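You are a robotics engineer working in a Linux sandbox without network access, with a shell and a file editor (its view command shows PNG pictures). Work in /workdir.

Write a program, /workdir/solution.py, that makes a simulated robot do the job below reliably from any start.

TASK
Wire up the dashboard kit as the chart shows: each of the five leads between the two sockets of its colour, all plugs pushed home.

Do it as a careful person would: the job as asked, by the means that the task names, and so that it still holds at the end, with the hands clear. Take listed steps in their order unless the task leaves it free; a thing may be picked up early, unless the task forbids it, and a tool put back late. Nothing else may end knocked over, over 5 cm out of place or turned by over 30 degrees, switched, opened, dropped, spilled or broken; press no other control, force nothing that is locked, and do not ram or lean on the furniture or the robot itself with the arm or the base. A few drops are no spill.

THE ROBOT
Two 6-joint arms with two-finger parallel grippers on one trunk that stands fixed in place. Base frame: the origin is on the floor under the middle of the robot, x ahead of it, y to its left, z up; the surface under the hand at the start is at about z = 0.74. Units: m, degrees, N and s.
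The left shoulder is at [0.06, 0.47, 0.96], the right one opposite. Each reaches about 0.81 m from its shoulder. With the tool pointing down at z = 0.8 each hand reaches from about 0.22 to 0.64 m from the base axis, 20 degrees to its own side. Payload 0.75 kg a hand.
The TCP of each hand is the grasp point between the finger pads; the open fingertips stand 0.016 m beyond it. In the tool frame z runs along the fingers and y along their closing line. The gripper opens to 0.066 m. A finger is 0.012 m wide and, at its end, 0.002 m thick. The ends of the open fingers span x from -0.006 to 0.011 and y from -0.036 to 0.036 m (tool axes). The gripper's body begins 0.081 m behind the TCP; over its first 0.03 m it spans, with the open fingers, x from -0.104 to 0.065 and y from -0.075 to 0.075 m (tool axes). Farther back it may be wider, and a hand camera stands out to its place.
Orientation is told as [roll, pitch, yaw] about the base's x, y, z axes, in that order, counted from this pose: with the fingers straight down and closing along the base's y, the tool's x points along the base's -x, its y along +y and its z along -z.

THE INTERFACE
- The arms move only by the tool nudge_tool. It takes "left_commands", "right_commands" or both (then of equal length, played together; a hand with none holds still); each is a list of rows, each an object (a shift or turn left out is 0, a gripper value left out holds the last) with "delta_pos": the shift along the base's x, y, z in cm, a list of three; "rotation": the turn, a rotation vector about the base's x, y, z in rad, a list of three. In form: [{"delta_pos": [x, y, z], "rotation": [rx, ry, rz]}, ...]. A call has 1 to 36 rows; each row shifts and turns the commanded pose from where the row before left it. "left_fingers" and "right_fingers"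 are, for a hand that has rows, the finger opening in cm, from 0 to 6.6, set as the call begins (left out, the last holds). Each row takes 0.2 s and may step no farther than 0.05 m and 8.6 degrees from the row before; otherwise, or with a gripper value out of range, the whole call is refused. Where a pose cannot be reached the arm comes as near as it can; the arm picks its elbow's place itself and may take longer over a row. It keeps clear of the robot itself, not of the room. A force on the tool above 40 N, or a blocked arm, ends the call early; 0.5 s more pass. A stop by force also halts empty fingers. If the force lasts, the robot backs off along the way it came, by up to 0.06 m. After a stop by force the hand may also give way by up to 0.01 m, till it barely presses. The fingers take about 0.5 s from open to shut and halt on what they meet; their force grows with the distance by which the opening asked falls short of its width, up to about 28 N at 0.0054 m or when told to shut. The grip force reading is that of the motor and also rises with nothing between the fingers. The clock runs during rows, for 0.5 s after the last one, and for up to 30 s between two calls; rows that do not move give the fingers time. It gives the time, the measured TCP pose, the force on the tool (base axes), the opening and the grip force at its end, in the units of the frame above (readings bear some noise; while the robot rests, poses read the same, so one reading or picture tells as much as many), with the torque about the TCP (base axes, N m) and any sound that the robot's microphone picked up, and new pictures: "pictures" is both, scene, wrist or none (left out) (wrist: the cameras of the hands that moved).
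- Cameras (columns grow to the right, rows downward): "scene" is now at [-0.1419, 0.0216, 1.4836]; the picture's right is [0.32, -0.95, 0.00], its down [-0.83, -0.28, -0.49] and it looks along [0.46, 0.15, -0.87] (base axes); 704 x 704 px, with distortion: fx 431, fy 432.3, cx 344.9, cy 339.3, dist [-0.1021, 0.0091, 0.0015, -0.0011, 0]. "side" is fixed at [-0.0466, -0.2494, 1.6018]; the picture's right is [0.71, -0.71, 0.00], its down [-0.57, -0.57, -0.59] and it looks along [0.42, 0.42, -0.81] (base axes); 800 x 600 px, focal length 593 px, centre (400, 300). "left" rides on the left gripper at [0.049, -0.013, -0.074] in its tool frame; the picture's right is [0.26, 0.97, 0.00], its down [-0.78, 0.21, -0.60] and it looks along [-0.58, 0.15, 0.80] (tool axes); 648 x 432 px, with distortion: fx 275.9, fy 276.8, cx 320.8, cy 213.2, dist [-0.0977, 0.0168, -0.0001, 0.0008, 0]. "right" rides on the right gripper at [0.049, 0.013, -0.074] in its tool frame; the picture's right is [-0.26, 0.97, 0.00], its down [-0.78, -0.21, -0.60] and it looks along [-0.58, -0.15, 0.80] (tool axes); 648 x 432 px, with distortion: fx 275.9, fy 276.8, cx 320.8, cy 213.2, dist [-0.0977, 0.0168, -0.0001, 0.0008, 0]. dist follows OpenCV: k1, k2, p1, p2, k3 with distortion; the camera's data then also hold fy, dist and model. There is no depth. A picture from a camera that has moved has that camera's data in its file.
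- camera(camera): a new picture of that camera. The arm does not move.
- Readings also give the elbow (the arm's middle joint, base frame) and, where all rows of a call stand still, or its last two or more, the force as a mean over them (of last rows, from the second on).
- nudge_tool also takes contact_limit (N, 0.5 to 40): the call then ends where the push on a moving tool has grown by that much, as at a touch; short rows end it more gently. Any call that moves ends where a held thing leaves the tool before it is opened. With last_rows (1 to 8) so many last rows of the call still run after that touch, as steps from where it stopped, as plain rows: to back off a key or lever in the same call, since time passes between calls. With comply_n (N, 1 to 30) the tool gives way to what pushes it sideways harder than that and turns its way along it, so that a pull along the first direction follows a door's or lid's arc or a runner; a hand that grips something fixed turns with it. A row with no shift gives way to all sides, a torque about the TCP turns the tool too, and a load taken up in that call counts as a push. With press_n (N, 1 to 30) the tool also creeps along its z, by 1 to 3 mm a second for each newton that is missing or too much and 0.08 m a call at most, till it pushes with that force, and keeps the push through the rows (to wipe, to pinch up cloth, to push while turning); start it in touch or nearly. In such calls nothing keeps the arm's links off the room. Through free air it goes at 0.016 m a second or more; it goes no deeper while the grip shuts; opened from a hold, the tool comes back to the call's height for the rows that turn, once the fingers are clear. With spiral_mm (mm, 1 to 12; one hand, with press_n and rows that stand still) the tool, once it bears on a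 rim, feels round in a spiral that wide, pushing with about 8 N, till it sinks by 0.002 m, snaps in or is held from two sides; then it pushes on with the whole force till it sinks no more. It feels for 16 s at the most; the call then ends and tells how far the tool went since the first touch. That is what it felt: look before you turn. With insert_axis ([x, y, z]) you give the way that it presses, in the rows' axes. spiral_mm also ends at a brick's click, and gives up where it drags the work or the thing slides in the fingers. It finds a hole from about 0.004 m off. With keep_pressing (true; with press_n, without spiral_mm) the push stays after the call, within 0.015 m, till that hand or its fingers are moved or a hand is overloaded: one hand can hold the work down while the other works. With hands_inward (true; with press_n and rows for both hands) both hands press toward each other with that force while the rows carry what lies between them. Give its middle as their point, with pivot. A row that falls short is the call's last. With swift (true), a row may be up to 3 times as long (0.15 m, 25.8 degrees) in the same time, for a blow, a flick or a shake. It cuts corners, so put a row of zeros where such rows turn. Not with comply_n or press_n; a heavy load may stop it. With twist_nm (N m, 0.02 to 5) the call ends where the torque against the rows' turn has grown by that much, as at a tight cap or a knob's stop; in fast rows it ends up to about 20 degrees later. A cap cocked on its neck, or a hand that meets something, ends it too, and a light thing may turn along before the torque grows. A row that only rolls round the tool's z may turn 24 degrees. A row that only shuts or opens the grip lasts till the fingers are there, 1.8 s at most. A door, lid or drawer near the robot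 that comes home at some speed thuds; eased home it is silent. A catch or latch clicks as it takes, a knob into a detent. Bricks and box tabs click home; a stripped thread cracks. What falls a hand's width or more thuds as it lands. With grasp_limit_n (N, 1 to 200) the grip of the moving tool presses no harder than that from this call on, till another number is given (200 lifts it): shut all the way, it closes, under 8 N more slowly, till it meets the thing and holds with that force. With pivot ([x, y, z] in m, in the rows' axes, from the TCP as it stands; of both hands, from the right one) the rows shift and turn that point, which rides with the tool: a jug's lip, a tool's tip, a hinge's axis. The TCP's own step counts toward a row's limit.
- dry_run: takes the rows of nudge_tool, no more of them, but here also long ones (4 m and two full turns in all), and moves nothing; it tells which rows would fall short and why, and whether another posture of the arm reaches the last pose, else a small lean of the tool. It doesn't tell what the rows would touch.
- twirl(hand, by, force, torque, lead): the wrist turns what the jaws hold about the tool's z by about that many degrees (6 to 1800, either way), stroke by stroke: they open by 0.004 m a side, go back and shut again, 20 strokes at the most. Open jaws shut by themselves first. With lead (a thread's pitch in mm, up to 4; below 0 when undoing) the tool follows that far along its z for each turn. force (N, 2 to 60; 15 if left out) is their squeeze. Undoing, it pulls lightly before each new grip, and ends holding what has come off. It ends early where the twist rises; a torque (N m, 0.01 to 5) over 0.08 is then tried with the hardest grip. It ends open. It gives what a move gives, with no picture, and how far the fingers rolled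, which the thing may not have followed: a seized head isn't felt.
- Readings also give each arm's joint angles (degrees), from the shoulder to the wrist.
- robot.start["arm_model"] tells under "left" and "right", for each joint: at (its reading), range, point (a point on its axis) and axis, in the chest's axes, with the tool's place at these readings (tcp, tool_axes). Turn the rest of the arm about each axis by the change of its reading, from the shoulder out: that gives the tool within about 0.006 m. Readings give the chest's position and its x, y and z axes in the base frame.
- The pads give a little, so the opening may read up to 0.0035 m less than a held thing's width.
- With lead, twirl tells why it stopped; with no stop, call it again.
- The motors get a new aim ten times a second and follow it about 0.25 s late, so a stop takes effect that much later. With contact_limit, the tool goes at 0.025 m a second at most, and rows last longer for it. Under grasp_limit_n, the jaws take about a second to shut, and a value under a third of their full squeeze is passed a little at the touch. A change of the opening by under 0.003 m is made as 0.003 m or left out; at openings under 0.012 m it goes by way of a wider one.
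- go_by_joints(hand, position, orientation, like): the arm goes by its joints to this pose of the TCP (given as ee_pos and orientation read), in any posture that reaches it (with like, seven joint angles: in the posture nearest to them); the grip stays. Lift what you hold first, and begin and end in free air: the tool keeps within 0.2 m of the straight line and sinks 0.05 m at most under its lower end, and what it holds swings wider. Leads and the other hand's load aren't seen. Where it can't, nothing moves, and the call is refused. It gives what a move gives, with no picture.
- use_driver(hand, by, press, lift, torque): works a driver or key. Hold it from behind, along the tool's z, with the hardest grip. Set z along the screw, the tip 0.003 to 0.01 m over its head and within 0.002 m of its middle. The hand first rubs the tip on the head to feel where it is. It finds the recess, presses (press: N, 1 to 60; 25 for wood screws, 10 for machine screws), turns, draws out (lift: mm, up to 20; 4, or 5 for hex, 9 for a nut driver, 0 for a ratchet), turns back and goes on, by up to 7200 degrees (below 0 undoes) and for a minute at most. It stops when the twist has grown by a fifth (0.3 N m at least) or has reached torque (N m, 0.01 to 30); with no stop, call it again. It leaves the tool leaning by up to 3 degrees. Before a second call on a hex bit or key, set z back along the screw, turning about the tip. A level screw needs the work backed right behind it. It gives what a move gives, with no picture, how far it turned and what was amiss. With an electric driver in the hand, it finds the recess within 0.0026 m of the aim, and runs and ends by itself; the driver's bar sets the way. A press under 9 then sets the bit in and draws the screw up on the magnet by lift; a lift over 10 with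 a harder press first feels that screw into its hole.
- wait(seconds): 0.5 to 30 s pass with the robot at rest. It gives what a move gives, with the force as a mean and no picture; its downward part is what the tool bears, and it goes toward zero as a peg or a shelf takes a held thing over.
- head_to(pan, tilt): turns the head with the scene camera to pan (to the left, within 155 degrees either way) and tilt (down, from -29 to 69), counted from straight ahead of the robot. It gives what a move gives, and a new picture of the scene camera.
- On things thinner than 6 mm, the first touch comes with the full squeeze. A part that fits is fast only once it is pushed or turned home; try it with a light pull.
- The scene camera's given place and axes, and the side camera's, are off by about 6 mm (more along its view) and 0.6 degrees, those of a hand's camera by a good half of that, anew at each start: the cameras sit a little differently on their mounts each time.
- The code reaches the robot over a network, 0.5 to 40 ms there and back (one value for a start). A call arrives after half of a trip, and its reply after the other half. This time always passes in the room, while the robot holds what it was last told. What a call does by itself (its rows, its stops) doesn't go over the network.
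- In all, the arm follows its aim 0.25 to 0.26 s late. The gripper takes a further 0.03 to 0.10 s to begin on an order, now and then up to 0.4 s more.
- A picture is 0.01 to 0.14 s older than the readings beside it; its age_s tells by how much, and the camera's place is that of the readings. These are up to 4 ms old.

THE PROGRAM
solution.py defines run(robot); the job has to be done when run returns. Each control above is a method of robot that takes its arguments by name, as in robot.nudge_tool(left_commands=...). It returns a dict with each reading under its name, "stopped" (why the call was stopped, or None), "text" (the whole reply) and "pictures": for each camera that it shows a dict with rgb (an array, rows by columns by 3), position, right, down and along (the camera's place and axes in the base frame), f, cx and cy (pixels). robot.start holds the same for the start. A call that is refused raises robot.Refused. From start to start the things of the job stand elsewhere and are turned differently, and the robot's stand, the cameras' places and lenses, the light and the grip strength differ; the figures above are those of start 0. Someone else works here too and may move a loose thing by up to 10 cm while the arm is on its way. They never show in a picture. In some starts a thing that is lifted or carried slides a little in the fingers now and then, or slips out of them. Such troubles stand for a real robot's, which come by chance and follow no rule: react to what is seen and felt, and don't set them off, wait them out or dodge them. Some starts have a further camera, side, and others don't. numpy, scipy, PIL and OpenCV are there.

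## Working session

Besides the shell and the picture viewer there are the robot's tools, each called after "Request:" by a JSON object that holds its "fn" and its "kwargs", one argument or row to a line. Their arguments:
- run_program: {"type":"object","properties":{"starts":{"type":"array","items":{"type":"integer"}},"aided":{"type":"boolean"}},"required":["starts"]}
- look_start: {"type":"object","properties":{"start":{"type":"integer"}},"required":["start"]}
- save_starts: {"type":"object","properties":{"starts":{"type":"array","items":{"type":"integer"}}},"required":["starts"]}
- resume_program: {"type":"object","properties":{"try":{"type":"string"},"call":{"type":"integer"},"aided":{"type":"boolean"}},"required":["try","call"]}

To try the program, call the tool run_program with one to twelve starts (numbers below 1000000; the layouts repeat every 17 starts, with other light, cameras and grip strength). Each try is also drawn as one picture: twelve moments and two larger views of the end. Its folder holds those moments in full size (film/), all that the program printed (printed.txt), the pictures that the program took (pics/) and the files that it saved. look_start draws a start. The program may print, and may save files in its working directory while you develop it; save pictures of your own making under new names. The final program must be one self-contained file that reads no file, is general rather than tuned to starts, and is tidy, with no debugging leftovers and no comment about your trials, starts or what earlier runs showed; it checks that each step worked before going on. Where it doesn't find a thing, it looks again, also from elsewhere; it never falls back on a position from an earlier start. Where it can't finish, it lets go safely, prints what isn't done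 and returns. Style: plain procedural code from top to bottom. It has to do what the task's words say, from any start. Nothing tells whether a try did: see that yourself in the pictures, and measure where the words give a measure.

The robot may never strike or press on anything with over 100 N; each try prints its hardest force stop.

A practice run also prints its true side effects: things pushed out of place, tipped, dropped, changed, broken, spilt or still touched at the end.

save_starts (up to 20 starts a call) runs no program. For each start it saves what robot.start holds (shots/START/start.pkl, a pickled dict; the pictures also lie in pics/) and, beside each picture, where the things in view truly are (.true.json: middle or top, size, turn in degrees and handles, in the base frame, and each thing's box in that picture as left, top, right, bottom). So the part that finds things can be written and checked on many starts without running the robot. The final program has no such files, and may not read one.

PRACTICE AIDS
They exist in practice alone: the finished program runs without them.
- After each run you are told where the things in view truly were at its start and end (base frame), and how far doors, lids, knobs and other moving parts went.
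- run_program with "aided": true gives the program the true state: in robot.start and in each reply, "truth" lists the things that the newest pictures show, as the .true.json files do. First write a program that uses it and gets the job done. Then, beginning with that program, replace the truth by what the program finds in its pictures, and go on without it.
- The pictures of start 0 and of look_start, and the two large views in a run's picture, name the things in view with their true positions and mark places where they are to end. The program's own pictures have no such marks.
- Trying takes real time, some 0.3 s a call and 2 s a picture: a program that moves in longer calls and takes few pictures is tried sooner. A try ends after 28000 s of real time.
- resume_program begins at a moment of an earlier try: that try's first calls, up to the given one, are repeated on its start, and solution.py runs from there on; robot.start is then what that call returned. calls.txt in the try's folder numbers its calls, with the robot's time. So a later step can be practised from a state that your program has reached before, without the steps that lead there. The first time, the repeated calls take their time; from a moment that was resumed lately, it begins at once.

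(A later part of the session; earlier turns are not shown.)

View /workdir/tmp/a.png

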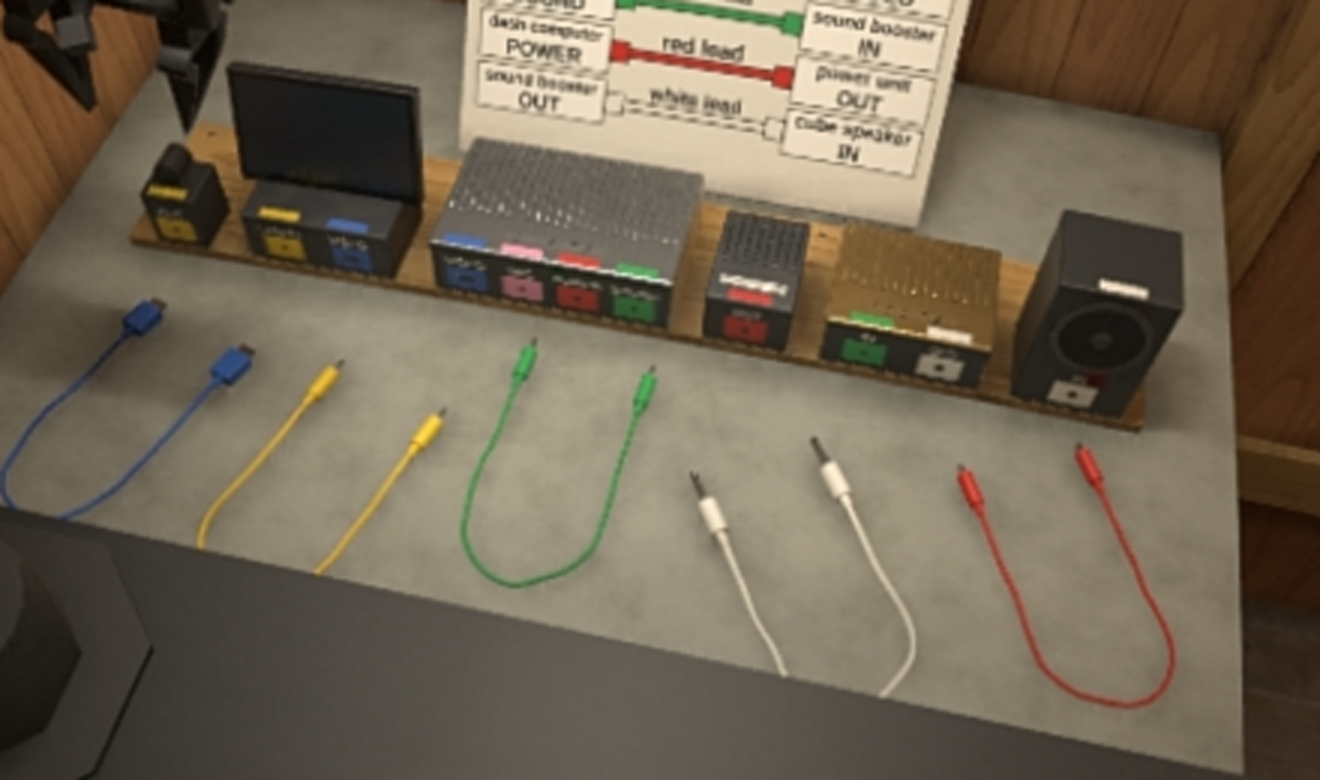

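View /workdir/tmp/b.png

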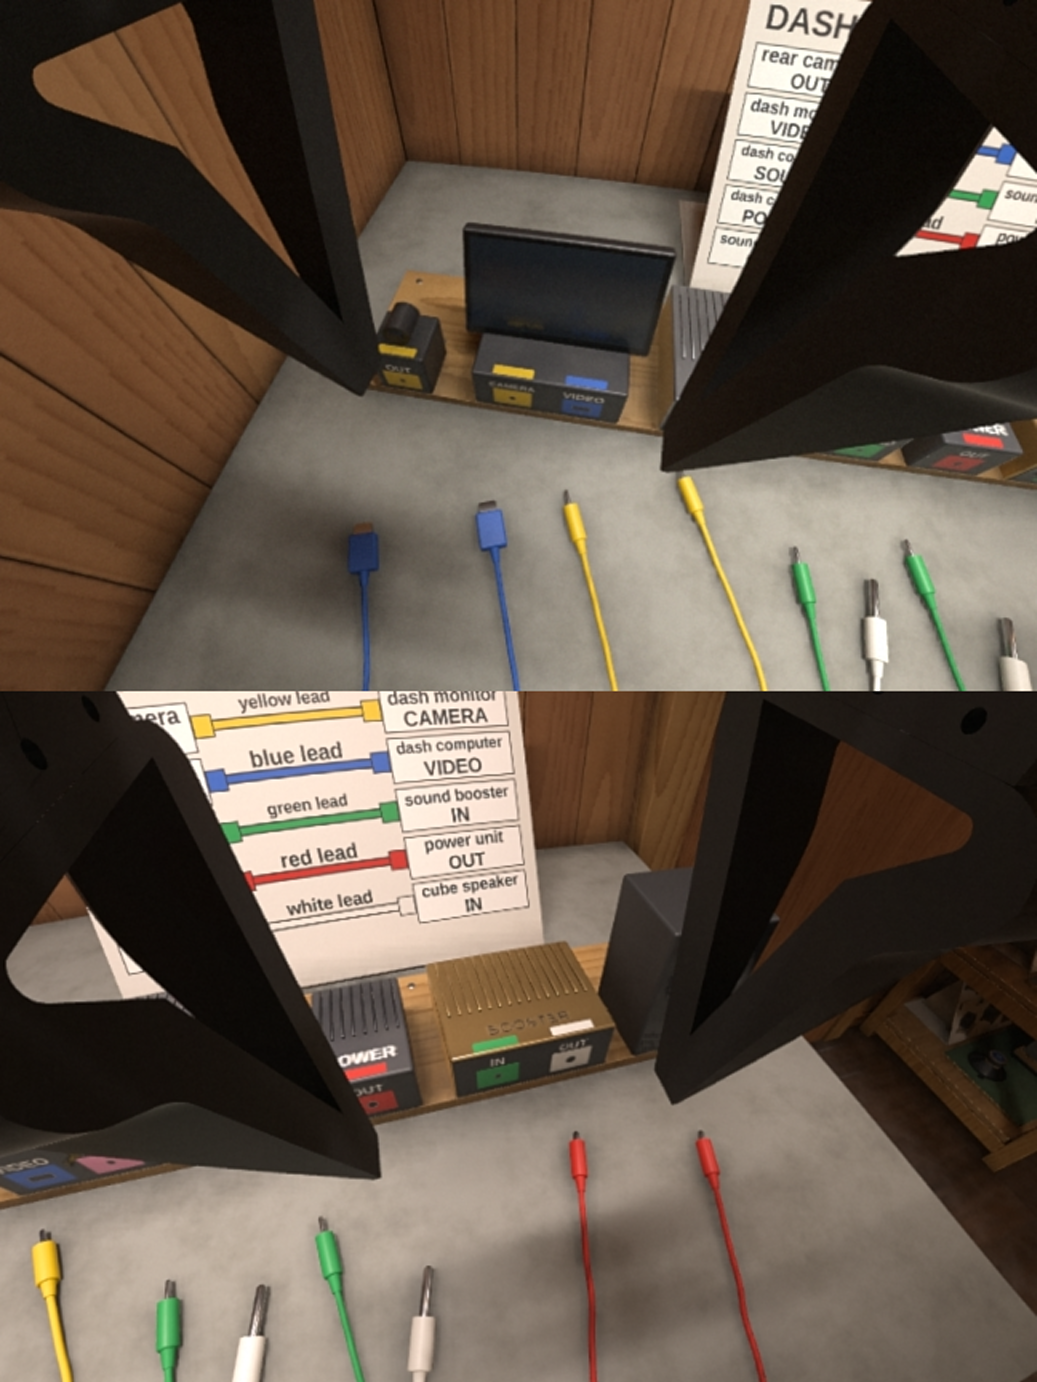

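```bash
cd /workdir; cat > dev.py <<'E'
import numpy as np, cv2, json, pickle, glob, os
from scipy.spatial.transform import Rotation as Rot
np.set_printoptions(precision=4,suppress=True,linewidth=200)
def load(path):
    d=json.load(open(path+'.json'))
    d={k:(np.array(v) if isinstance(v,list) else v) for k,v in d.items()}
    d['rgb']=cv2.imread(path+'.png')[:,:,::-1].copy()
    return d
def KD(p):
    return np.array([[p['f'],0,p['cx']],[0,p.get('fy',p['f']),p['cy']],[0,0,1.]]),np.array(p.get('dist',np.zeros(5)),float)
def Rc(p): return np.array([p['right'],p['down'],p['along']]).T
def rays(p,uv):
    K,D=KD(p)
    n=cv2.undistortPointsIter(np.array(uv,float).reshape(-1,1,2),K,D,None,None,(3,30,1e-9)).reshape(-1,2)
    return np.c_[n,np.ones(len(n))]@Rc(p).T
def onz(p,uv,z):
    r=rays(p,uv); return p['position']+r*((z-p['position'][2])/r[:,2])[:,None]
def proj(p,X):
    K,D=KD(p)
    Xc=(np.array(X,float).reshape(-1,3)-p['position'])@Rc(p)
    return cv2.projectPoints(Xc,np.zeros(3),np.zeros(3),K,D)[0].reshape(-1,2)
def tri(obs):
    A=np.zeros((3,3));b=np.zeros(3)
    for p,uv in obs:
        r=rays(p,uv)[0];r/=np.linalg.norm(r);M=np.eye(3)-np.outer(r,r);A+=M;b+=M@p['position']
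    return np.linalg.solve(A,b)
def sheet(ims,cols,out,scale=1,labels=None):
    ims=[cv2.resize(i,None,fx=scale,fy=scale,interpolation=cv2.INTER_CUBIC if scale>1 else cv2.INTER_AREA) for i in ims]
    h=max(i.shape[0] for i in ims);w=max(i.shape[1] for i in ims)
    rows=(len(ims)+cols-1)//cols
    S=np.zeros((rows*h,cols*w,3),np.uint8)
    for k,i in enumerate(ims):
        i=np.ascontiguousarray(i)
        if labels: cv2.putText(i,str(labels[k]),(4,16),0,0.5,(0,255,255),1)
        S[k//cols*h:k//cols*h+i.shape[0],k%cols*w:k%cols*w+i.shape[1]]=i
    cv2.imwrite(out,S[:,:,::-1])
E
python3 -c "
from dev import *
p=load('shots/5/pics/000_scene')
f=lambda u,v:(140+u/3,140+v/3)
print('board front', onz(p,[f(130,243),f(1140,430)],0.74))
for n,uv in dict(y1=(176,229),y2=(285,247),b1=(352,257),b2=(466,279),pink=(522,288),r1=(578,297),g1=(635,307),r2=(745,329),g2=(864,351),w1=(940,367),w2=(1073,393)).items():
    print(n,onz(p,[f(*uv)],0.768))
print('table',onz(p,[f(1220,133),f(1243,770),f(0,310),f(0,508)],0.74))
"
```

```text
board front [[ 0.5155  0.607   0.74  ]
 [ 0.5047 -0.267   0.74  ]]
y1 [[0.5142 0.5518 0.768 ]]
y2 [[0.5127 0.45   0.768 ]]
b1 [[0.5133 0.39   0.768 ]]
b2 [[0.5094 0.2895 0.768 ]]
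pink [[0.5097 0.242  0.768 ]]
r1 [[0.5102 0.1952 0.768 ]]
g1 [[0.51   0.1479 0.768 ]]
r2 [[0.5071 0.0577 0.768 ]]
g2 [[ 0.5067 -0.0377  0.768 ]]
w1 [[ 0.5048 -0.0983  0.768 ]]
w2 [[ 0.5042 -0.2034  0.768 ]]
table [[ 0.8974 -0.3515  0.74  ]
 [ 0.2273 -0.3415  0.74  ]
 [ 0.4191  0.687   0.74  ]
 [ 0.2328  0.5866  0.74  ]]
```

```bash
cd /workdir; cat > solution.py <<'E'
import numpy as np, pickle, time
from scipy.spatial.transform import Rotation as Rot
R0=np.diag([-1.,1,-1])
LOG=[]
def pose(r,h):
    return np.array(r[h+'_ee_pos']),Rot.from_euler('xyz',r[h+'_orientation'],degrees=True).as_matrix()@R0
def ori(yaw,tilt):
    return Rot.from_euler('z',yaw,degrees=True).as_matrix()@Rot.from_euler('y',-tilt,degrees=True).as_matrix()@R0
def run(robot):
    st=robot.start
    cmd={h:pose(st,h) for h in('left','right')}
    def log(name,r):
        LOG.append((name,{k:(v if k!='pictures' else {c:{a:b for a,b in p.items() if a!='rgb'} for c,p in v.items()}) for k,v in r.items()}))
        pickle.dump(LOG,open('log.pkl','wb'))
    def go(h,p,R,**kw):
        p0,Q=cmd[h];d=np.array(p)-p0;w=Rot.from_matrix(R@Q.T).as_rotvec()
        n=int(max(1,np.ceil(np.linalg.norm(d)/0.03),np.ceil(np.linalg.norm(w)/0.1)))
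        r=robot.nudge_tool(**{h+'_commands':[{'delta_pos':list(d*100/n),'rotation':list(w/n)}]*n},**kw)
        cmd[h]=(np.array(p),R)
        pm,Rm=pose(r,h)
        print(h,np.round(p,4),'err',np.round((pm-p)*1000,1),np.round(Rot.from_matrix(Rm@R.T).as_rotvec(degrees=True),1),r[h+'_wrist_force'],r['time'],r['stopped'],r[h+'_joint angles'])
        log('go',r)
        return r
    log('start',st)
    r=go('right',[0.38,-0.3,0.95],ori(0,30))
    print(r['text'])
    go('left',[0.38,0.55,0.95],ori(0,30))
    log('cam',robot.camera(camera='scene'))
    for y in (0.5,0.42,0.27,0.17,0.06):
        go('left',[0.42,y,0.82],ori(0,40),pictures='wrist')
        go('left',[0.46,y,0.79],ori(0,40),pictures='wrist')
    r=go('left',[0.46,0.06,0.79],ori(0,40),pictures='both',left_fingers=1.2)
    go('left',[0.38,0.45,0.9],ori(0,40))
    for y in (-0.2,-0.07,0.05):
        go('right',[0.42,y,0.82],ori(0,40),pictures='wrist')
        go('right',[0.46,y,0.79],ori(0,40),pictures='wrist')
    r=go('right',[0.46,0.05,0.79],ori(0,40),pictures='both',right_fingers=0)
    print(r['text'])
E
```

```text
(no output)
```

Request:
{"fn": "run_program", "kwargs": {
  "starts": [5],
  "aided": true
}}

```text
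start 5: the program ran to its end; ended at 27 s after 22 calls; force stops 4, the hardest at 60 N; side effects: none; picture: runs/002_start5/film.png
truly, at the start (base frame, m): yellow patch lead middle [0.261, 0.366, 0.743]; yellow lead plug middle [0.388, 0.381, 0.746], turned -106.0 degrees; yellow lead plug middle [0.361, 0.285, 0.746], turned -106.0 degrees; blue patch lead middle [0.292, 0.547, 0.743]; blue lead plug middle [0.418, 0.556, 0.746], turned -109.0 degrees; blue lead plug middle [0.386, 0.462, 0.746], turned -109.0 degrees; green patch lead middle [0.324, 0.186, 0.743]; green lead plug middle [0.445, 0.23, 0.746], turned -93.0 degrees; green lead plug middle [0.441, 0.13, 0.746], turned -93.0 degrees; red patch lead middle [0.325, -0.228, 0.743]; red lead plug middle [0.407, -0.131, 0.746], turned -64.0 degrees; red lead plug middle [0.451, -0.221, 0.746], turned -64.0 degrees; white patch lead middle [0.272, -0.045, 0.743]; white lead plug middle [0.342, 0.06, 0.747], turned -57.0 degrees; white lead plug middle [0.396, -0.024, 0.747], turned -57.0 degrees
truly, at the end (base frame, m): yellow patch lead middle [0.261, 0.366, 0.743]; yellow lead plug middle [0.388, 0.381, 0.746], turned -106.0 degrees; yellow lead plug middle [0.361, 0.285, 0.746], turned -106.0 degrees; blue patch lead middle [0.292, 0.547, 0.743]; blue lead plug middle [0.418, 0.556, 0.746], turned -109.0 degrees; blue lead plug middle [0.386, 0.462, 0.746], turned -109.0 degrees; green patch lead middle [0.324, 0.186, 0.743]; green lead plug middle [0.445, 0.23, 0.746], turned -93.0 degrees; green lead plug middle [0.441, 0.13, 0.746], turned -93.0 degrees; red patch lead middle [0.325, -0.228, 0.743]; red lead plug middle [0.407, -0.131, 0.746], turned -64.0 degrees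; red lead plug middle [0.451, -0.221, 0.746], turned -64.0 degrees; white patch lead middle [0.272, -0.045, 0.743]; white lead plug middle [0.342, 0.06, 0.747], turned -57.0 degrees; white lead plug middle [0.396, -0.024, 0.747], turned -57.0 degrees; wiring chart middle [0.772, 0.149, 0.873], turned -90.0 degrees
 14.3 stopped in row 2 (left hand): the force on the tool passed its limit at 58 N (the readings are from after the stop); the commanded pose is now the measured one [0.0, 25.5, 0.0, 132.4, 175.4, 17.2, -172.2]
left [0.46 0.06 0.79] err [ 22.7 405.9 -16.8] [-2.9  0.5  1.6] [-1.0, -0.6, 1.4] 15.8 None [0.0, 25.5, 0.0, 132.5, 176.3, 17.4, -173.4]
left [0.38 0.45 0.9 ] err [ 61.1 176.5 -85.1] [-6.8  3.1 -2.7] [-0.5, 0.4, 0.5] 18.4 stopped in row 9 (left hand): the force on the tool passed its limit at 54 N (the readings are from after the stop); the commanded pose is now the measured one [-34.6, 19.0, 0.0, 127.8, 79.3, 26.6, -106.4]
right [ 0.42 -0.2   0.82] err [-3.6 -4.9  4.8] [ 0.4 -0.5 -0.1] [-4.3, -4.3, 2.7] 20.1 None [49.4, 22.0, 0.0, 121.0, -76.3, 30.3, 116.0]
right [ 0.46 -0.2   0.79] err [-4.9 -3.6  4.2] [-0.2 -0.8  0.1] [-4.2, -2.2, 3.0] 21.1 None [45.3, 30.0, 0.0, 114.6, -82.2, 28.0, 118.4]
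right [ 0.42 -0.07  0.82] err [-1.4 -4.5  2.9] [ 0.1 -0.9  0.1] [-4.0, -6.7, 1.8] 22.6 None [60.0, 36.4, 0.0, 93.5, -56.8, 42.5, 101.0]
right [ 0.46 -0.07  0.79] err [-5.3 -5.4  2. ] [-0.2 -0.7 -0.4] [-4.5, -4.7, 2.7] 23.6 None [56.3, 43.0, 0.0, 87.6, -57.8, 40.2, 99.4]
right [0.42 0.05 0.82] err [-1.6 -5.2 -1.4] [-0.2 -0.9  0.1] [-5.2, -10.5, 2.3] 25.1 None [66.2, 56.4, 0.0, 54.5, -44.3, 59.0, 86.3]
right [0.46 0.05 0.79] err [-4.4 -4.4 -1.1] [-0.5 -0.7 -0.2] [-6.4, -11.3, 2.7] 26.1 None [62.9, 64.6, 0.0, 43.9, -43.0, 59.0, 81.5]
right [0.46 0.05 0.79] err [-4.2 -3.9 -1.4] [-0.4 -0.8 -0. ] [-5.8, -10.5, 2.2] 27.2 None [62.9, 64.7, 0.0, 43.6, -42.9, 59.0, 81.5]
time: 27.2
left_ee_pos: [0.4364, 0.623, 0.8145]
left_orientation: [-10.2, -35.2, 1.6]
left_wrist_force: [-2.4, -2.4, 0.2]
left_mean force: [-2.16, -2.4, -0.5]
left_ft_torque: [0.11, -0.13, 0.17]
left_finger_gap: 0.0121
left_grip_force: 0.1
left_joint angles: [-35.3, 19.0, 0.0, 127.1, 73.3, 28.8, -101.9]
left_elbow: [0.1861, 0.5589, 1.2239]
right_ee_pos: [0.4558, 0.0461, 0.7886]
right_orientation: [-0.5, -40.8, 0.3]
right_wrist_force: [-5.8, -10.5, 2.2]
right_mean force: [-6.01, -10.97, 2.93]
right_ft_torque: [-0.13, -0.04, -0.07]
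right_finger_gap: 0.0
right_grip_force: 18.4
right_joint angles: [62.9, 64.7, 0.0, 43.6, -42.9, 59.0, 81.5]
right_elbow: [0.1951, -0.206, 1.0341]
right joints allow a turn about the tool's z of: [90.0, -250.0]
chest position: [0.0001, -0.0001, 0.9599]
chest axes: [[1.0, 0.0, 0.0], [0.0, 1.0, 0.0], [0.0, 0.0, 1.0]]
head pan, tilt: [12.9, 61.0]
stops so far: 4, the hardest at 60 N
```

```bash
cd /workdir; ls
```

```text
dev.py
pics
runs
shots
solution.py
start0
tmp
```

```bash
cd /workdir; ls runs/002_start5 runs/002_start5/pics; head -c 4500 runs/002_start5/printed.txt; head -c 1500 runs/002_start5/calls.txt
```

```text
runs/002_start5:
calls.txt
film
film.png
log.pkl
pics
printed.txt
solution.py

runs/002_start5/pics:
000_left.json
000_left.png
000_right.json
000_right.png
000_scene.json
000_scene.png
000_side.json
000_side.png
003_scene.json
003_scene.png
004_left.json
004_left.png
005_left.json
005_left.png
006_left.json
006_left.png
007_left.json
007_left.png
009_left.json
009_left.png
010_left.json
010_left.png
011_left.json
011_left.png
012_left.json
012_left.png
013_left.json
013_left.png
014_left.json
014_left.png
016_left.json
016_left.png
016_scene.json
016_scene.png
018_right.json
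018_right.png
019_right.json
019_right.png
021_right.json
021_right.png
022_right.json
022_right.png
023_right.json
023_right.png
024_right.json
024_right.png
025_right.json
025_right.png
025_scene.json
025_scene.png
right [ 0.38 -0.3   0.95] err [-0.8 -2.   5.9] [ 0.3 -0.4 -0.6] [0.2, 0.8, 3.3] 2.0 None [37.6, -9.6, 0.0, 126.9, -28.0, 41.3, 56.0]
time: 2.0
left_ee_pos: [0.3805, 0.4422, 1.0166]
left_orientation: [0.0, 0.5, 0.0]
left_wrist_force: [1.3, -0.9, 0.8]
left_ft_torque: [0.03, 0.13, 0.01]
left_finger_gap: 0.0661
left_grip_force: 0.1
left_joint angles: [4.9, -6.1, 0.0, 105.3, 0.0, 81.3, 4.9]
left_elbow: [0.087, 0.468, 1.2652]
right_ee_pos: [0.3792, -0.302, 0.9559]
right_orientation: [0.3, -30.4, -0.8]
right_wrist_force: [0.2, 0.8, 3.3]
right_ft_torque: [-0.12, 0.15, -0.12]
right_finger_gap: 0.0661
right_grip_force: 0.1
right_joint angles: [37.6, -9.6, 0.0, 126.9, -28.0, 41.3, 56.0]
right_elbow: [0.0671, -0.465, 1.2658]
right joints allow a turn about the tool's z of: [120.0, -230.0]
chest position: [0.0001, -0.0001, 0.9599]
chest axes: [[1.0, 0.0, 0.0], [0.0, 1.0, 0.0], [0.0, 0.0, 1.0]]
head pan, tilt: [12.9, 61.0]
left [0.38 0.55 0.95] err [-0.2 -2.  -3.3] [-0.3  1.  -0.6] [5.4, 1.9, 0.4] 3.7 None [-19.7, -16.3, 0.0, 134.8, 17.3, 35.4, -32.0]
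left [0.42 0.5  0.82] err [0.2 1.1 5.1] [ 0.  -0.5  0. ] [0.9, 0.8, 3.5] 5.9 None [-7.7, 8.6, 0.0, 145.9, 161.0, 15.5, -167.5]
left [0.46 0.5  0.79] err [-6.2  0.7  1.4] [-0.1  0.3  0.2] [-3.0, 0.2, 3.5] 7.0 None [-6.5, 19.4, 0.0, 138.6, 166.8, 17.9, -172.2]
left [0.42 0.42 0.82] err [ 22.4  51.2 -24.1] [-1.2  0.7  0. ] [3.8, -0.5, -4.8] 7.9 None [-0.9, 17.1, 0.0, 141.2, 175.1, 17.6, -175.3]
left [0.46 0.42 0.79] err [ 18.8  50.9 -16.2] [-1.3  0.2  0. ] [-3.9, -0.3, 3.4] 8.9 None [-0.8, 25.1, 0.0, 133.4, 175.4, 18.3, -175.4]
left [0.42 0.27 0.82] err [ 60.  198.1 -47.4] [-1.4  0.2 -0.3] [-2.5, 0.6, 1.1] 9.9 None [-0.5, 25.4, 0.0, 133.2, 175.3, 18.4, -175.2]
left [0.46 0.27 0.79] err [ 21.1 198.4 -17.6] [-2.   0.4  0.6] [-11.4, -1.1, 12.5] 10.8 stopped in row 2 (left hand): the force on the tool passed its limit at 55 N (the readings are from after the stop); the commanded pose is now the measured one [-0.4, 25.5, 0.0, 132.8, 175.4, 17.9, -174.3]
left [0.42 0.17 0.82] err [ 61.  298.4 -47.6] [-1.9  0.4  0.5] [-9.6, -0.8, 10.0] 11.6 None [-0.5, 25.5, 0.0, 132.9, 175.3, 17.9, -174.3]
left [0.46 0.17 0.79] err [ 21.5 298.4 -17.4] [-2.6  0.6  1.1] [-10.8, -1.5, 11.9] 12.6 stopped in row 2 (left hand): the force on the tool passed its limit at 60 N (the readings are from after the stop); the commanded pose is now the measured one [-0.6, 25.4, 0.0, 132.6, 174.4, 17.5, -172.7]
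left [0.42 0.06 0.82] err [ 60.8 405.3 -47.3] [-2.5  0.6  1. ] [2.2, 0.8, -1.2] 13.3 None [0.0, 25.4, 0.0, 132.7, 175.8, 17.5, -173.7]
left [0.46 0.06 0.79] err [ 22.  405.1 -17.6] [-3.2  0.8  1.8] [-12.8, -0.4, 12.4] 14.3 stopped in row 2 (left hand): the force on the tool passed its limit at 58 N (the readings are from after the stop); the commanded pose is now the measured one [0.0, 25.5, 0.0, 132.4, 175.4, 17.2, -172.2]
left [0.46 0.06 0.79] err [ 22.7 405.9 -16.8] [-2.9  0.5  1.6] [-1.0, -0.6, 1.4] 15.8 None [0.0, 25.5, 0.0, 132.5, 176.3, 17.4, -173.4]
left [0.38 0.45 0.9 ] err [ 61.1 176.5 -85.1] [-6.8  3.1 -2.7] [-0.5, 0.4, 0.5] 18.4 stopped in row 9 (left hand): the force on the tool passed its limit at 54 N (the readings are from after the stop); the commanded pose is now the measured one [-34.6, 19.0, 0.0, 127.8, 79.3, 26.6, -106.4]
right [ 0.42 -0.2   0.82] err [-3.6 -4.9  4.8] [ 0.4 -0.5 -0.1] [-4.3, -4.3, 2.7] 20.1 None [49.4, 22.0, 0.0, 121.0, -76.3, 30.3, 116.0]
right [ 0.46 -0.2   0.79] err [-4.9 -3.6  4.2] [-0.2 -0.8  0.1] [-4.2, -2.2, 3.0] 21.1 None [45.3, 30.0, 0.0, 114.6, -82.2, 28.0, 118.4]
right [ 0.42 -0.07  0.82] err [-1.4 -4.5  2.9] [ 0.1 -0.9  0.1] [-4.0, -6.7, 1.8] 22.6 None [60.0, 36.4, 0.0, 93.5, -56.8, 42.5, 101.0]
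right [ 0.46 -0.07  0.79] err [-5.3 -5.4  2. ] [-0.2 -0.7 -0.4] [-4.5, -4.7, 2.7] 23.6 None [56.3, 43.0, 0.0, 87.6, -57.8, 40.2, 99.4]
right [0.42 0.05 0.82] err [-1.6 -5.2 -1.4] [-0.2 -0.9  0.1] [-5.2, -10.5, 2.3] 25.1 None [66.2, 56.4, 0.0, 54.5, -44.3, 59.0, 86.3]
right [0.46 0.05 0.79] err [-4.4 -4.4 -1.1] [-0.5 -0.7 -0.2] [-6.4, -11.3, 2.7] 26.1 None [62.9, 64.6, 0.0, 43.9, -43.0, 59.0, 81.5]
right [0.46 0.05 0.79] err [-4.2 -3.9 -1.4] [-0.4 -0.8 -0. ] [-5.8, -10.5, 2.2] 27.2 None [62.9, 64.7, 0.0, 43.6, -42.9, 59.0, 81.5]
time: 27.2
left_ee_pos: [0.4364, 0.623, 0.8145]
left_orientation: [-10.2, -35.2, 1.6]
left_wrist_force: [-2.4, -2.4, 0.2]
left_mean force: [-2.16, -2.4, -0.5]
left_ft_torque: [0.11, -0.13, 0.17]
left_finger_gap: 0.0121
left_grip_force: 0.1
left_joint angl1 2.0 s nudge_tool
2 3.7 s nudge_tool
3 3.7 s camera
4 5.9 s nudge_tool
5 7.0 s nudge_tool
6 7.9 s nudge_tool
7 8.9 s nudge_tool
8 9.9 s nudge_tool
9 10.8 s nudge_tool
10 11.6 s nudge_tool
11 12.6 s nudge_tool
12 13.3 s nudge_tool
13 14.3 s nudge_tool
14 15.8 s nudge_tool
15 18.4 s nudge_tool
16 20.1 s nudge_tool
17 21.1 s nudge_tool
18 22.6 s nudge_tool
19 23.6 s nudge_tool
20 25.1 s nudge_tool
21 26.1 s nudge_tool
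22 27.2 s nudge_tool
```

View /workdir/runs/002_start5/film.png

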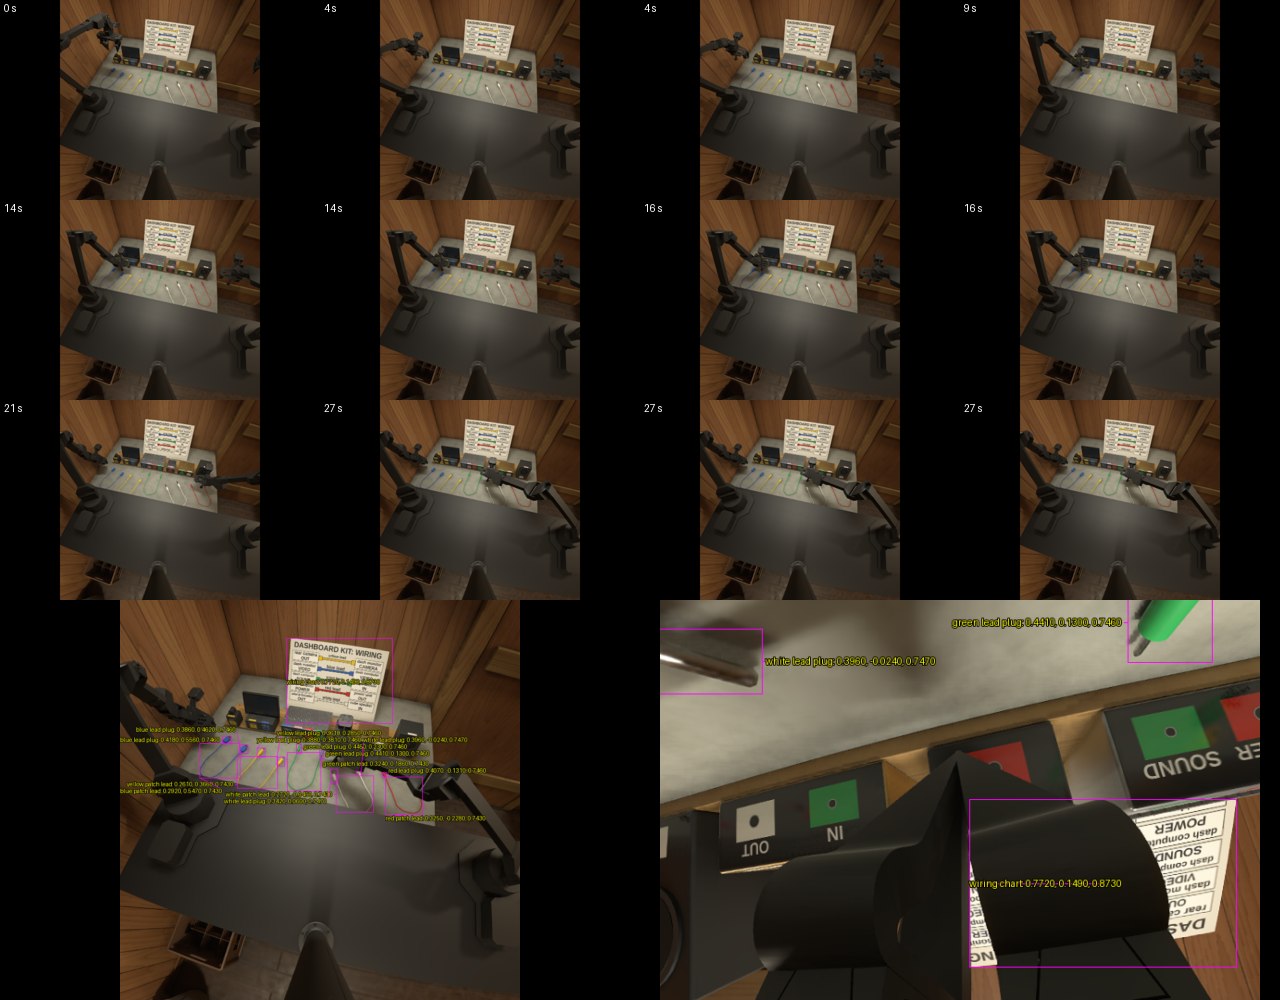

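```bash
cd /workdir; python3 -c "
from dev import *
n=['004_left','005_left','016_left','018_right','019_right','022_right','024_right','025_right']
sheet([load('runs/002_start5/pics/'+k)['rgb'][::-1,::-1] for k in n],2,'tmp/a.png',1,n)
"
```

```text
(no output)
```

View /workdir/tmp/a.png

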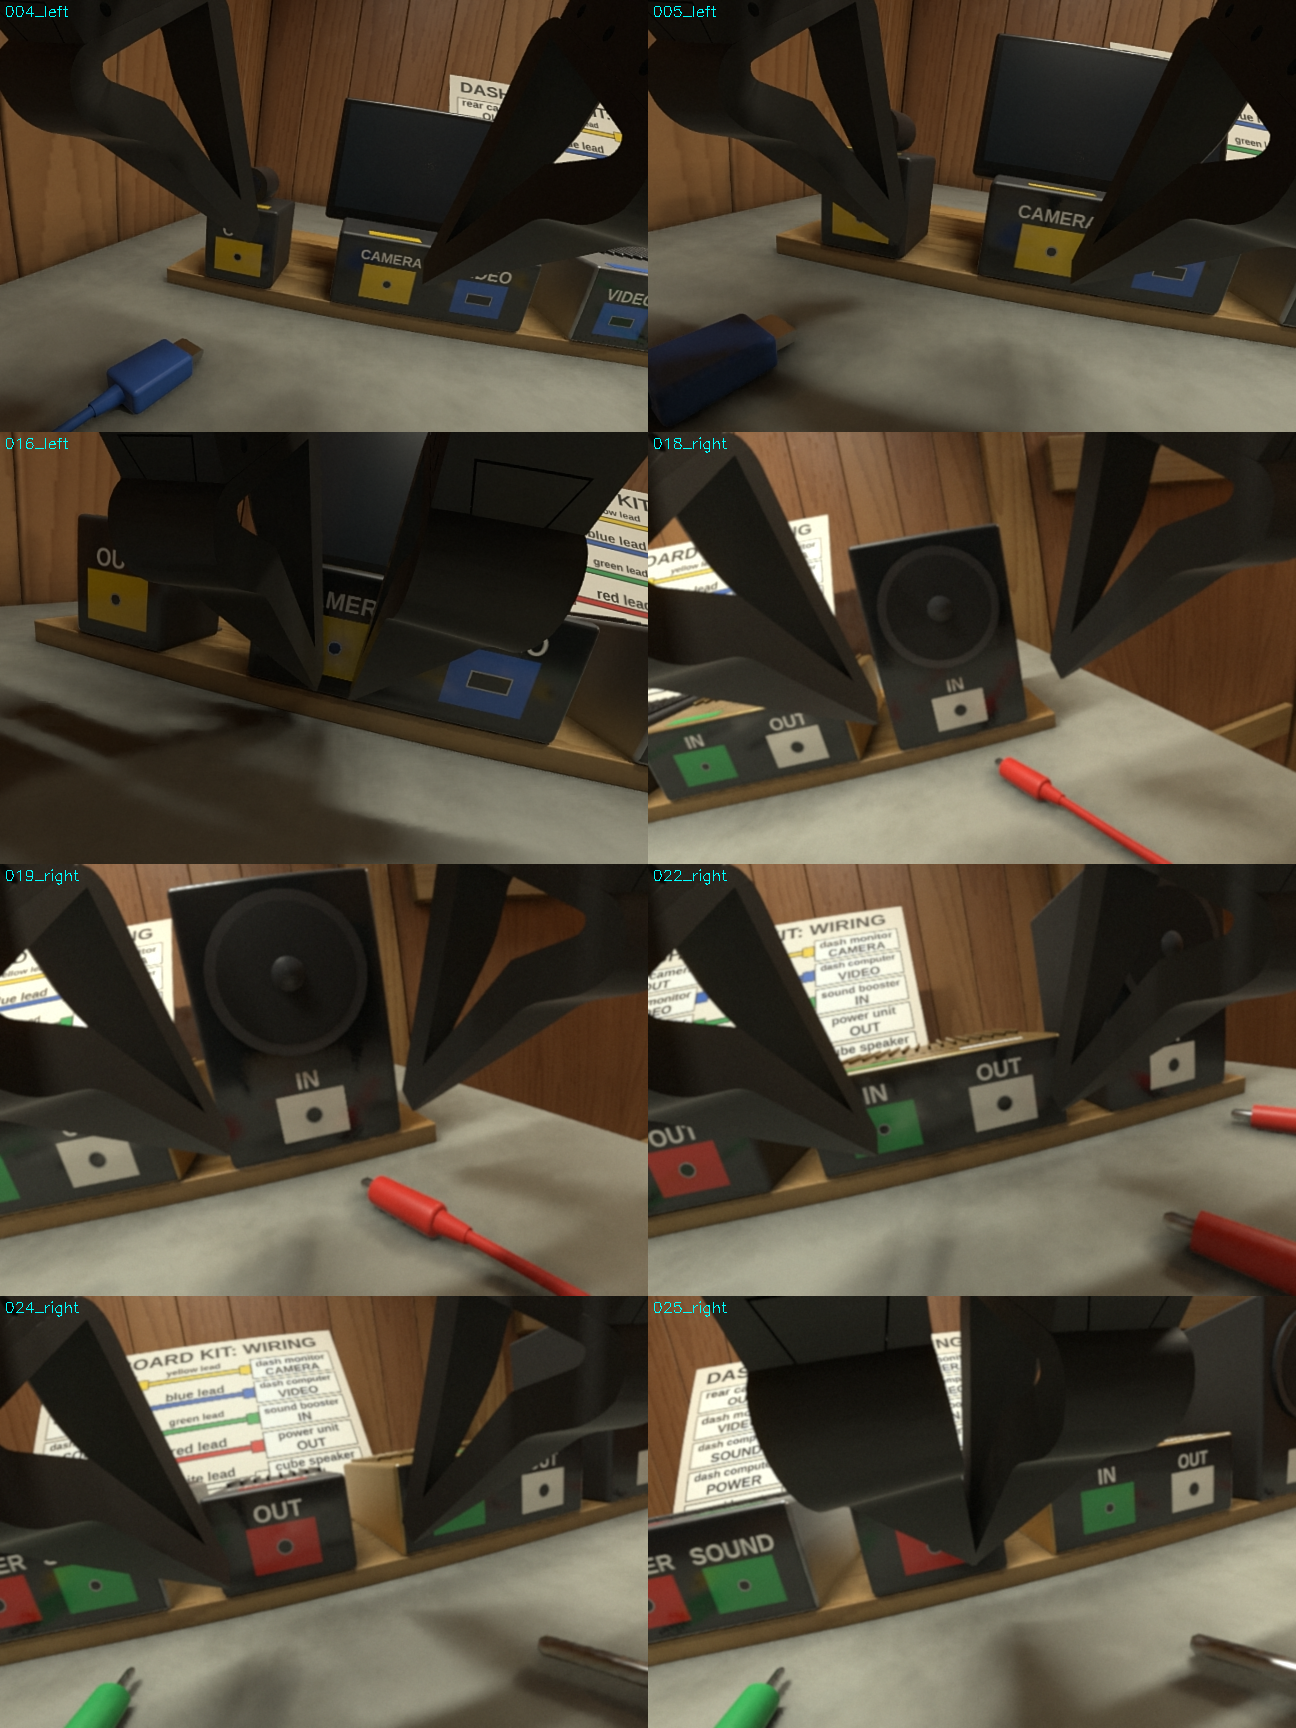

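```bash
cd /workdir; cat >> dev.py <<'E'
R0=np.diag([-1.,1,-1])
def ori(yaw,tilt,roll=0):
    return Rot.from_euler('xyz',[roll,-tilt,yaw],degrees=True).as_matrix()@R0
def pose(r,h):
    return np.array(r[h+'_ee_pos']),Rot.from_euler('xyz',r[h+'_orientation'],degrees=True).as_matrix()@R0
J=[0,1,3,4,5,6]
def fk(m,q,chest=(0,0,0.96),jac=False):
    R=np.eye(3);t=np.zeros(3);ax=[];pt=[]
    for k,i in enumerate(J):
        a=np.array(m['axis'][i]);a=a/np.linalg.norm(a);p=np.array(m['point'][i])
        ax.append(R@a);pt.append(R@p+t)
        Q=Rot.from_rotvec(a*np.radians(q[k]-m['at'][i])).as_matrix()
        t=t+R@(p-Q@p);R=R@Q
    P=R@np.array(m['tcp'])+t;T=R@np.array(m['tool_axes']).T
    if jac: return P+chest,T,np.array([np.r_[np.cross(a,P-p),a] for a,p in zip(ax,pt)]).T
    return P+chest,T
def ik(m,p,R,q):
    q=np.array(q,float)
    for _ in range(100):
        P,T,Jm=fk(m,q,jac=True)
        e=np.r_[p-P,Rot.from_matrix(R@T.T).as_rotvec()]
        if np.abs(e).max()<1e-6:break
        d=np.linalg.solve(Jm.T@Jm+1e-5*np.eye(6),Jm.T@e);d*=min(1,0.2/np.abs(d).max());q+=np.degrees(d)
    return q,np.abs(e).max()
E
python3 -c "
from dev import *
L=pickle.load(open('runs/002_start5/log.pkl','rb'))
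M=L[0][1]['arm_model']
for n,r in L[1:]:
  for h in ('left','right'):
    if h+'_joint angles' in r and n=='go' and r['time'] in (3.7,7.0,26.1):
      P,T=fk(M[h],np.array(r[h+'_joint angles'])[J]);p,R=pose(r,h)
      print(h,(P-p)*1000,Rot.from_matrix(T@R.T).as_rotvec(degrees=True))
print(L[1][1].get('truth',None)); print(L[3][1].keys())
for h,pts in (('left',[(0.35,0.55,0.756),(0.35,0.47,0.756),(0.45,0.47,0.756),(0.49,0.55,0.78),(0.49,0.45,0.78),(0.49,0.29,0.78),(0.49,0.15,0.78),(0.49,0.05,0.78),(0.49,-0.05,0.78),(0.40,-0.1,0.756)]),('right',[(0.36,-0.24,0.756),(0.49,-0.2,0.78),(0.49,-0.04,0.78),(0.49,0.06,0.78),(0.49,0.15,0.78),(0.42,0.1,0.756),(0.49,0.2,0.78)])):
  for p in pts:
    s=''
    for t in (0,10,20,30):
      q,e=ik(M[h],np.array(p),ori(0,t),np.array(M[h]['at'])[J]);s+=' | '+(' '.join('%4d'%x for x in q) if e<1e-4 else 'x'*29)
    print(h[0],p,s)
"

```

```text
left [-0.3534 -0.0886  0.0957] [ 0.008  -0.0027  0.0729]
right [ 0.4211 -0.0737  0.3395] [ 0.0824 -0.0292 -0.0584]
left [ 0.0063  0.1224 -0.184 ] [-0.0096  0.0144  0.0461]
right [ 0.0545 -0.3951 -0.4941] [-0.0289  0.0417 -0.1276]
left [0.0923 0.7002 0.095 ] [ 0.0352 -0.029   0.0128]
right [-0.4664 -0.0829 -0.5045] [-0.0879 -0.0583  0.1152]
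[{'name': 'yellow patch lead', 'centre': [0.261, 0.366, 0.743], 'corners': [[0.189, 0.352, 0.742], [0.338, 0.292, 0.746], [0.365, 0.388, 0.746], [0.222, 0.418, 0.742]], 'top_z': 0.746}, {'name': 'yellow lead plug', 'centre': [0.388, 0.381, 0.746], 'size': [0.012, 0.012, 0.052], 'yaw': -106.0, 'tilt': 90, 'foot_top_z': [0.74, 0.752]}, {'name': 'yellow lead plug', 'centre': [0.361, 0.285, 0.746], 'size': [0.012, 0.012, 0.052], 'yaw': -106.0, 'tilt': 90, 'foot_top_z': [0.74, 0.752]}, {'name': 'blue patch lead', 'centre': [0.292, 0.547, 0.743], 'corners': [[0.219, 0.541, 0.742], [0.365, 0.469, 0.746], [0.397, 0.563, 0.746], [0.241, 0.597, 0.742]], 'top_z': 0.746}, {'name': 'blue lead plug', 'centre': [0.418, 0.556, 0.746], 'size': [0.021, 0.012, 0.047], 'yaw': -109.0, 'tilt': 90, 'foot_top_z': [0.74, 0.752]}, {'name': 'blue lead plug', 'centre': [0.386, 0.462, 0.746], 'size': [0.021, 0.012, 0.047], 'yaw': -109.0, 'tilt': 90, 'foot_top_z': [0.74, 0.752]}, {'name': 'green patch lead', 'centre': [0.324, 0.186, 0.743], 'corners': [[0.267, 0.151, 0.742], [0.417, 0.131, 0.746], [0.421, 0.231, 0.746], [0.266, 0.223, 0.742]], 'top_z': 0.746}, {'name': 'green lead plug', 'centre': [0.445, 0.23, 0.746], 'size': [0.012, 0.012, 0.052], 'yaw': -93.0, 'tilt': 90, 'foot_top_z': [0.74, 0.752]}, {'name': 'green lead plug', 'centre': [0.441, 0.13, 0.746], 'size': [0.012, 0.012, 0.052], 'yaw': -93.0, 'tilt': 90, 'foot_top_z': [0.74, 0.752]}, {'name': 'red patch lead', 'centre': [0.325, -0.228, 0.743], 'corners': [[0.258, -0.219, 0.742], [0.286, -0.287, 0.742], [0.432, -0.231, 0.746], [0.388, -0.141, 0.746]], 'top_z': 0.746}, {'name': 'red lead plug', 'centre': [0.407, -0.131, 0.746], 'size': [0.012, 0.012, 0.048], 'yaw': -64.0, 'tilt': 90, 'foot_top_z': [0.74, 0.752]}, {'name': 'red lead plug',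 'centre': [0.451, -0.221, 0.746], 'size': [0.012, 0.012, 0.048], 'yaw': -64.0, 'tilt': 90, 'foot_top_z': [0.74, 0.752]}, {'name': 'white patch lead', 'centre': [0.272, -0.045, 0.743], 'corners': [[0.208, -0.048, 0.742], [0.257, -0.103, 0.742], [0.369, -0.042, 0.747], [0.316, 0.043, 0.747]], 'top_z': 0.747}, {'name': 'white lead plug', 'centre': [0.342, 0.06, 0.747], 'size': [0.014, 0.014, 0.068], 'yaw': -57.0, 'tilt': 90, 'foot_top_z': [0.74, 0.754]}, {'name': 'white lead plug', 'centre': [0.396, -0.024, 0.747], 'size': [0.014, 0.014, 0.068], 'yaw': -57.0, 'tilt': 90, 'foot_top_z': [0.74, 0.754]}]
dict_keys(['stopped', 'text', 'taken', 'truth', 'pictures'])
l (0.35, 0.55, 0.756)  |  -15   20  131    0   28  -15 |  -17   17  138   12   14  -28 |  -19   16  145   99    6 -118 |  -22   18  150  147   20 -169
l (0.35, 0.47, 0.756)  |    0   19  134    0   26    0 |    0   16  141    0   12    0 |    0   15  148    0   -4    0 |    0   18  154    0  -22    0
l (0.45, 0.47, 0.756)  |    0   30  111    0   38    0 |    0   26  119    0   24    0 |    0   24  126    0    8    0 |    0   24  133    0   -8    0
l (0.49, 0.55, 0.78)  |  -10   33   98    0   48  -10 |  -11   28  107    3   33  -14 |  -12   26  115   12   19  -24 |  -13   24  122   66    7  -78
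l (0.49, 0.45, 0.78)  |    2   32  100    0   47    2 |    2   27  109    0   32    3 |    3   25  117   -3   17    6 |    3   23  125  -56    2   59
l (0.49, 0.29, 0.78)  |   22   37   90    0   52   22 |   24   32   99   -6   38   29 |   26   30  107  -20   25   43 |   28   28  114  -55   16   79
l (0.49, 0.15, 0.78)  |   36   49   66    0   64   36 |   38   44   76   -8   51   43 |   41   41   85  -20   40   55 |   44   39   92  -40   32   75
l (0.49, 0.05, 0.78)  |   44   70   24    0   84   44 |   46   59   46   -7   67   49 |   49   54   58  -18   54   58 |   51   51   67  -32   46   71
l (0.49, -0.05, 0.78)  | xxxxxxxxxxxxxxxxxxxxxxxxxxxxx | xxxxxxxxxxxxxxxxxxxxxxxxxxxxx | xxxxxxxxxxxxxxxxxxxxxxxxxxxxx | xxxxxxxxxxxxxxxxxxxxxxxxxxxxx
l (0.4, -0.1, 0.756)  | xxxxxxxxxxxxxxxxxxxxxxxxxxxxx | xxxxxxxxxxxxxxxxxxxxxxxxxxxxx | xxxxxxxxxxxxxxxxxxxxxxxxxxxxx | xxxxxxxxxxxxxxxxxxxxxxxxxxxxx
r (0.36, -0.24, 0.756)  |   37   28  114    0   37   37 |   40   26  120  -14   26   53 |   44   25  125  -44   19   85 |   48   25  130  -82   22  127
r (0.49, -0.2, 0.78)  |   32   43   77    0   58   32 |   34   39   86   -7   45   39 |   36   36   94  -21   34   52 |   39   35  101  -45   26   77
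r (0.49, -0.04, 0.78)  | xxxxxxxxxxxxxxxxxxxxxxxxxxxxx |   47   61   41   -7   69   49 |   49   56   55  -18   56   58 |   52   53   64  -32   47   71
r (0.49, 0.06, 0.78)  | xxxxxxxxxxxxxxxxxxxxxxxxxxxxx | xxxxxxxxxxxxxxxxxxxxxxxxxxxxx | xxxxxxxxxxxxxxxxxxxxxxxxxxxxx | xxxxxxxxxxxxxxxxxxxxxxxxxxxxx
r (0.49, 0.15, 0.78)  | xxxxxxxxxxxxxxxxxxxxxxxxxxxxx | xxxxxxxxxxxxxxxxxxxxxxxxxxxxx | xxxxxxxxxxxxxxxxxxxxxxxxxxxxx | xxxxxxxxxxxxxxxxxxxxxxxxxxxxx
r (0.42, 0.1, 0.756)  | xxxxxxxxxxxxxxxxxxxxxxxxxxxxx | xxxxxxxxxxxxxxxxxxxxxxxxxxxxx | xxxxxxxxxxxxxxxxxxxxxxxxxxxxx | xxxxxxxxxxxxxxxxxxxxxxxxxxxxx
r (0.49, 0.2, 0.78)  | xxxxxxxxxxxxxxxxxxxxxxxxxxxxx | xxxxxxxxxxxxxxxxxxxxxxxxxxxxx | xxxxxxxxxxxxxxxxxxxxxxxxxxxxx | xxxxxxxxxxxxxxxxxxxxxxxxxxxxx
```

```bash
cd /workdir; python3 -c "
from dev import *
a=load('runs/002_start5/pics/025_scene')['rgb'][150:420,330:650]
b=load('shots/0/pics/000_side')['rgb'][0:270,150:470]
c=load('shots/3/pics/000_side')['rgb'][100:370,400:720]
d=load('runs/002_start5/pics/003_scene')['rgb'][100:370,384:704]
g=lambda x:(255*(x/255.)**0.55).astype(np.uint8)
sheet([g(a),g(b),g(c),g(d)],2,'tmp/a.png',2.2)
"
```

```text
(no output)
```

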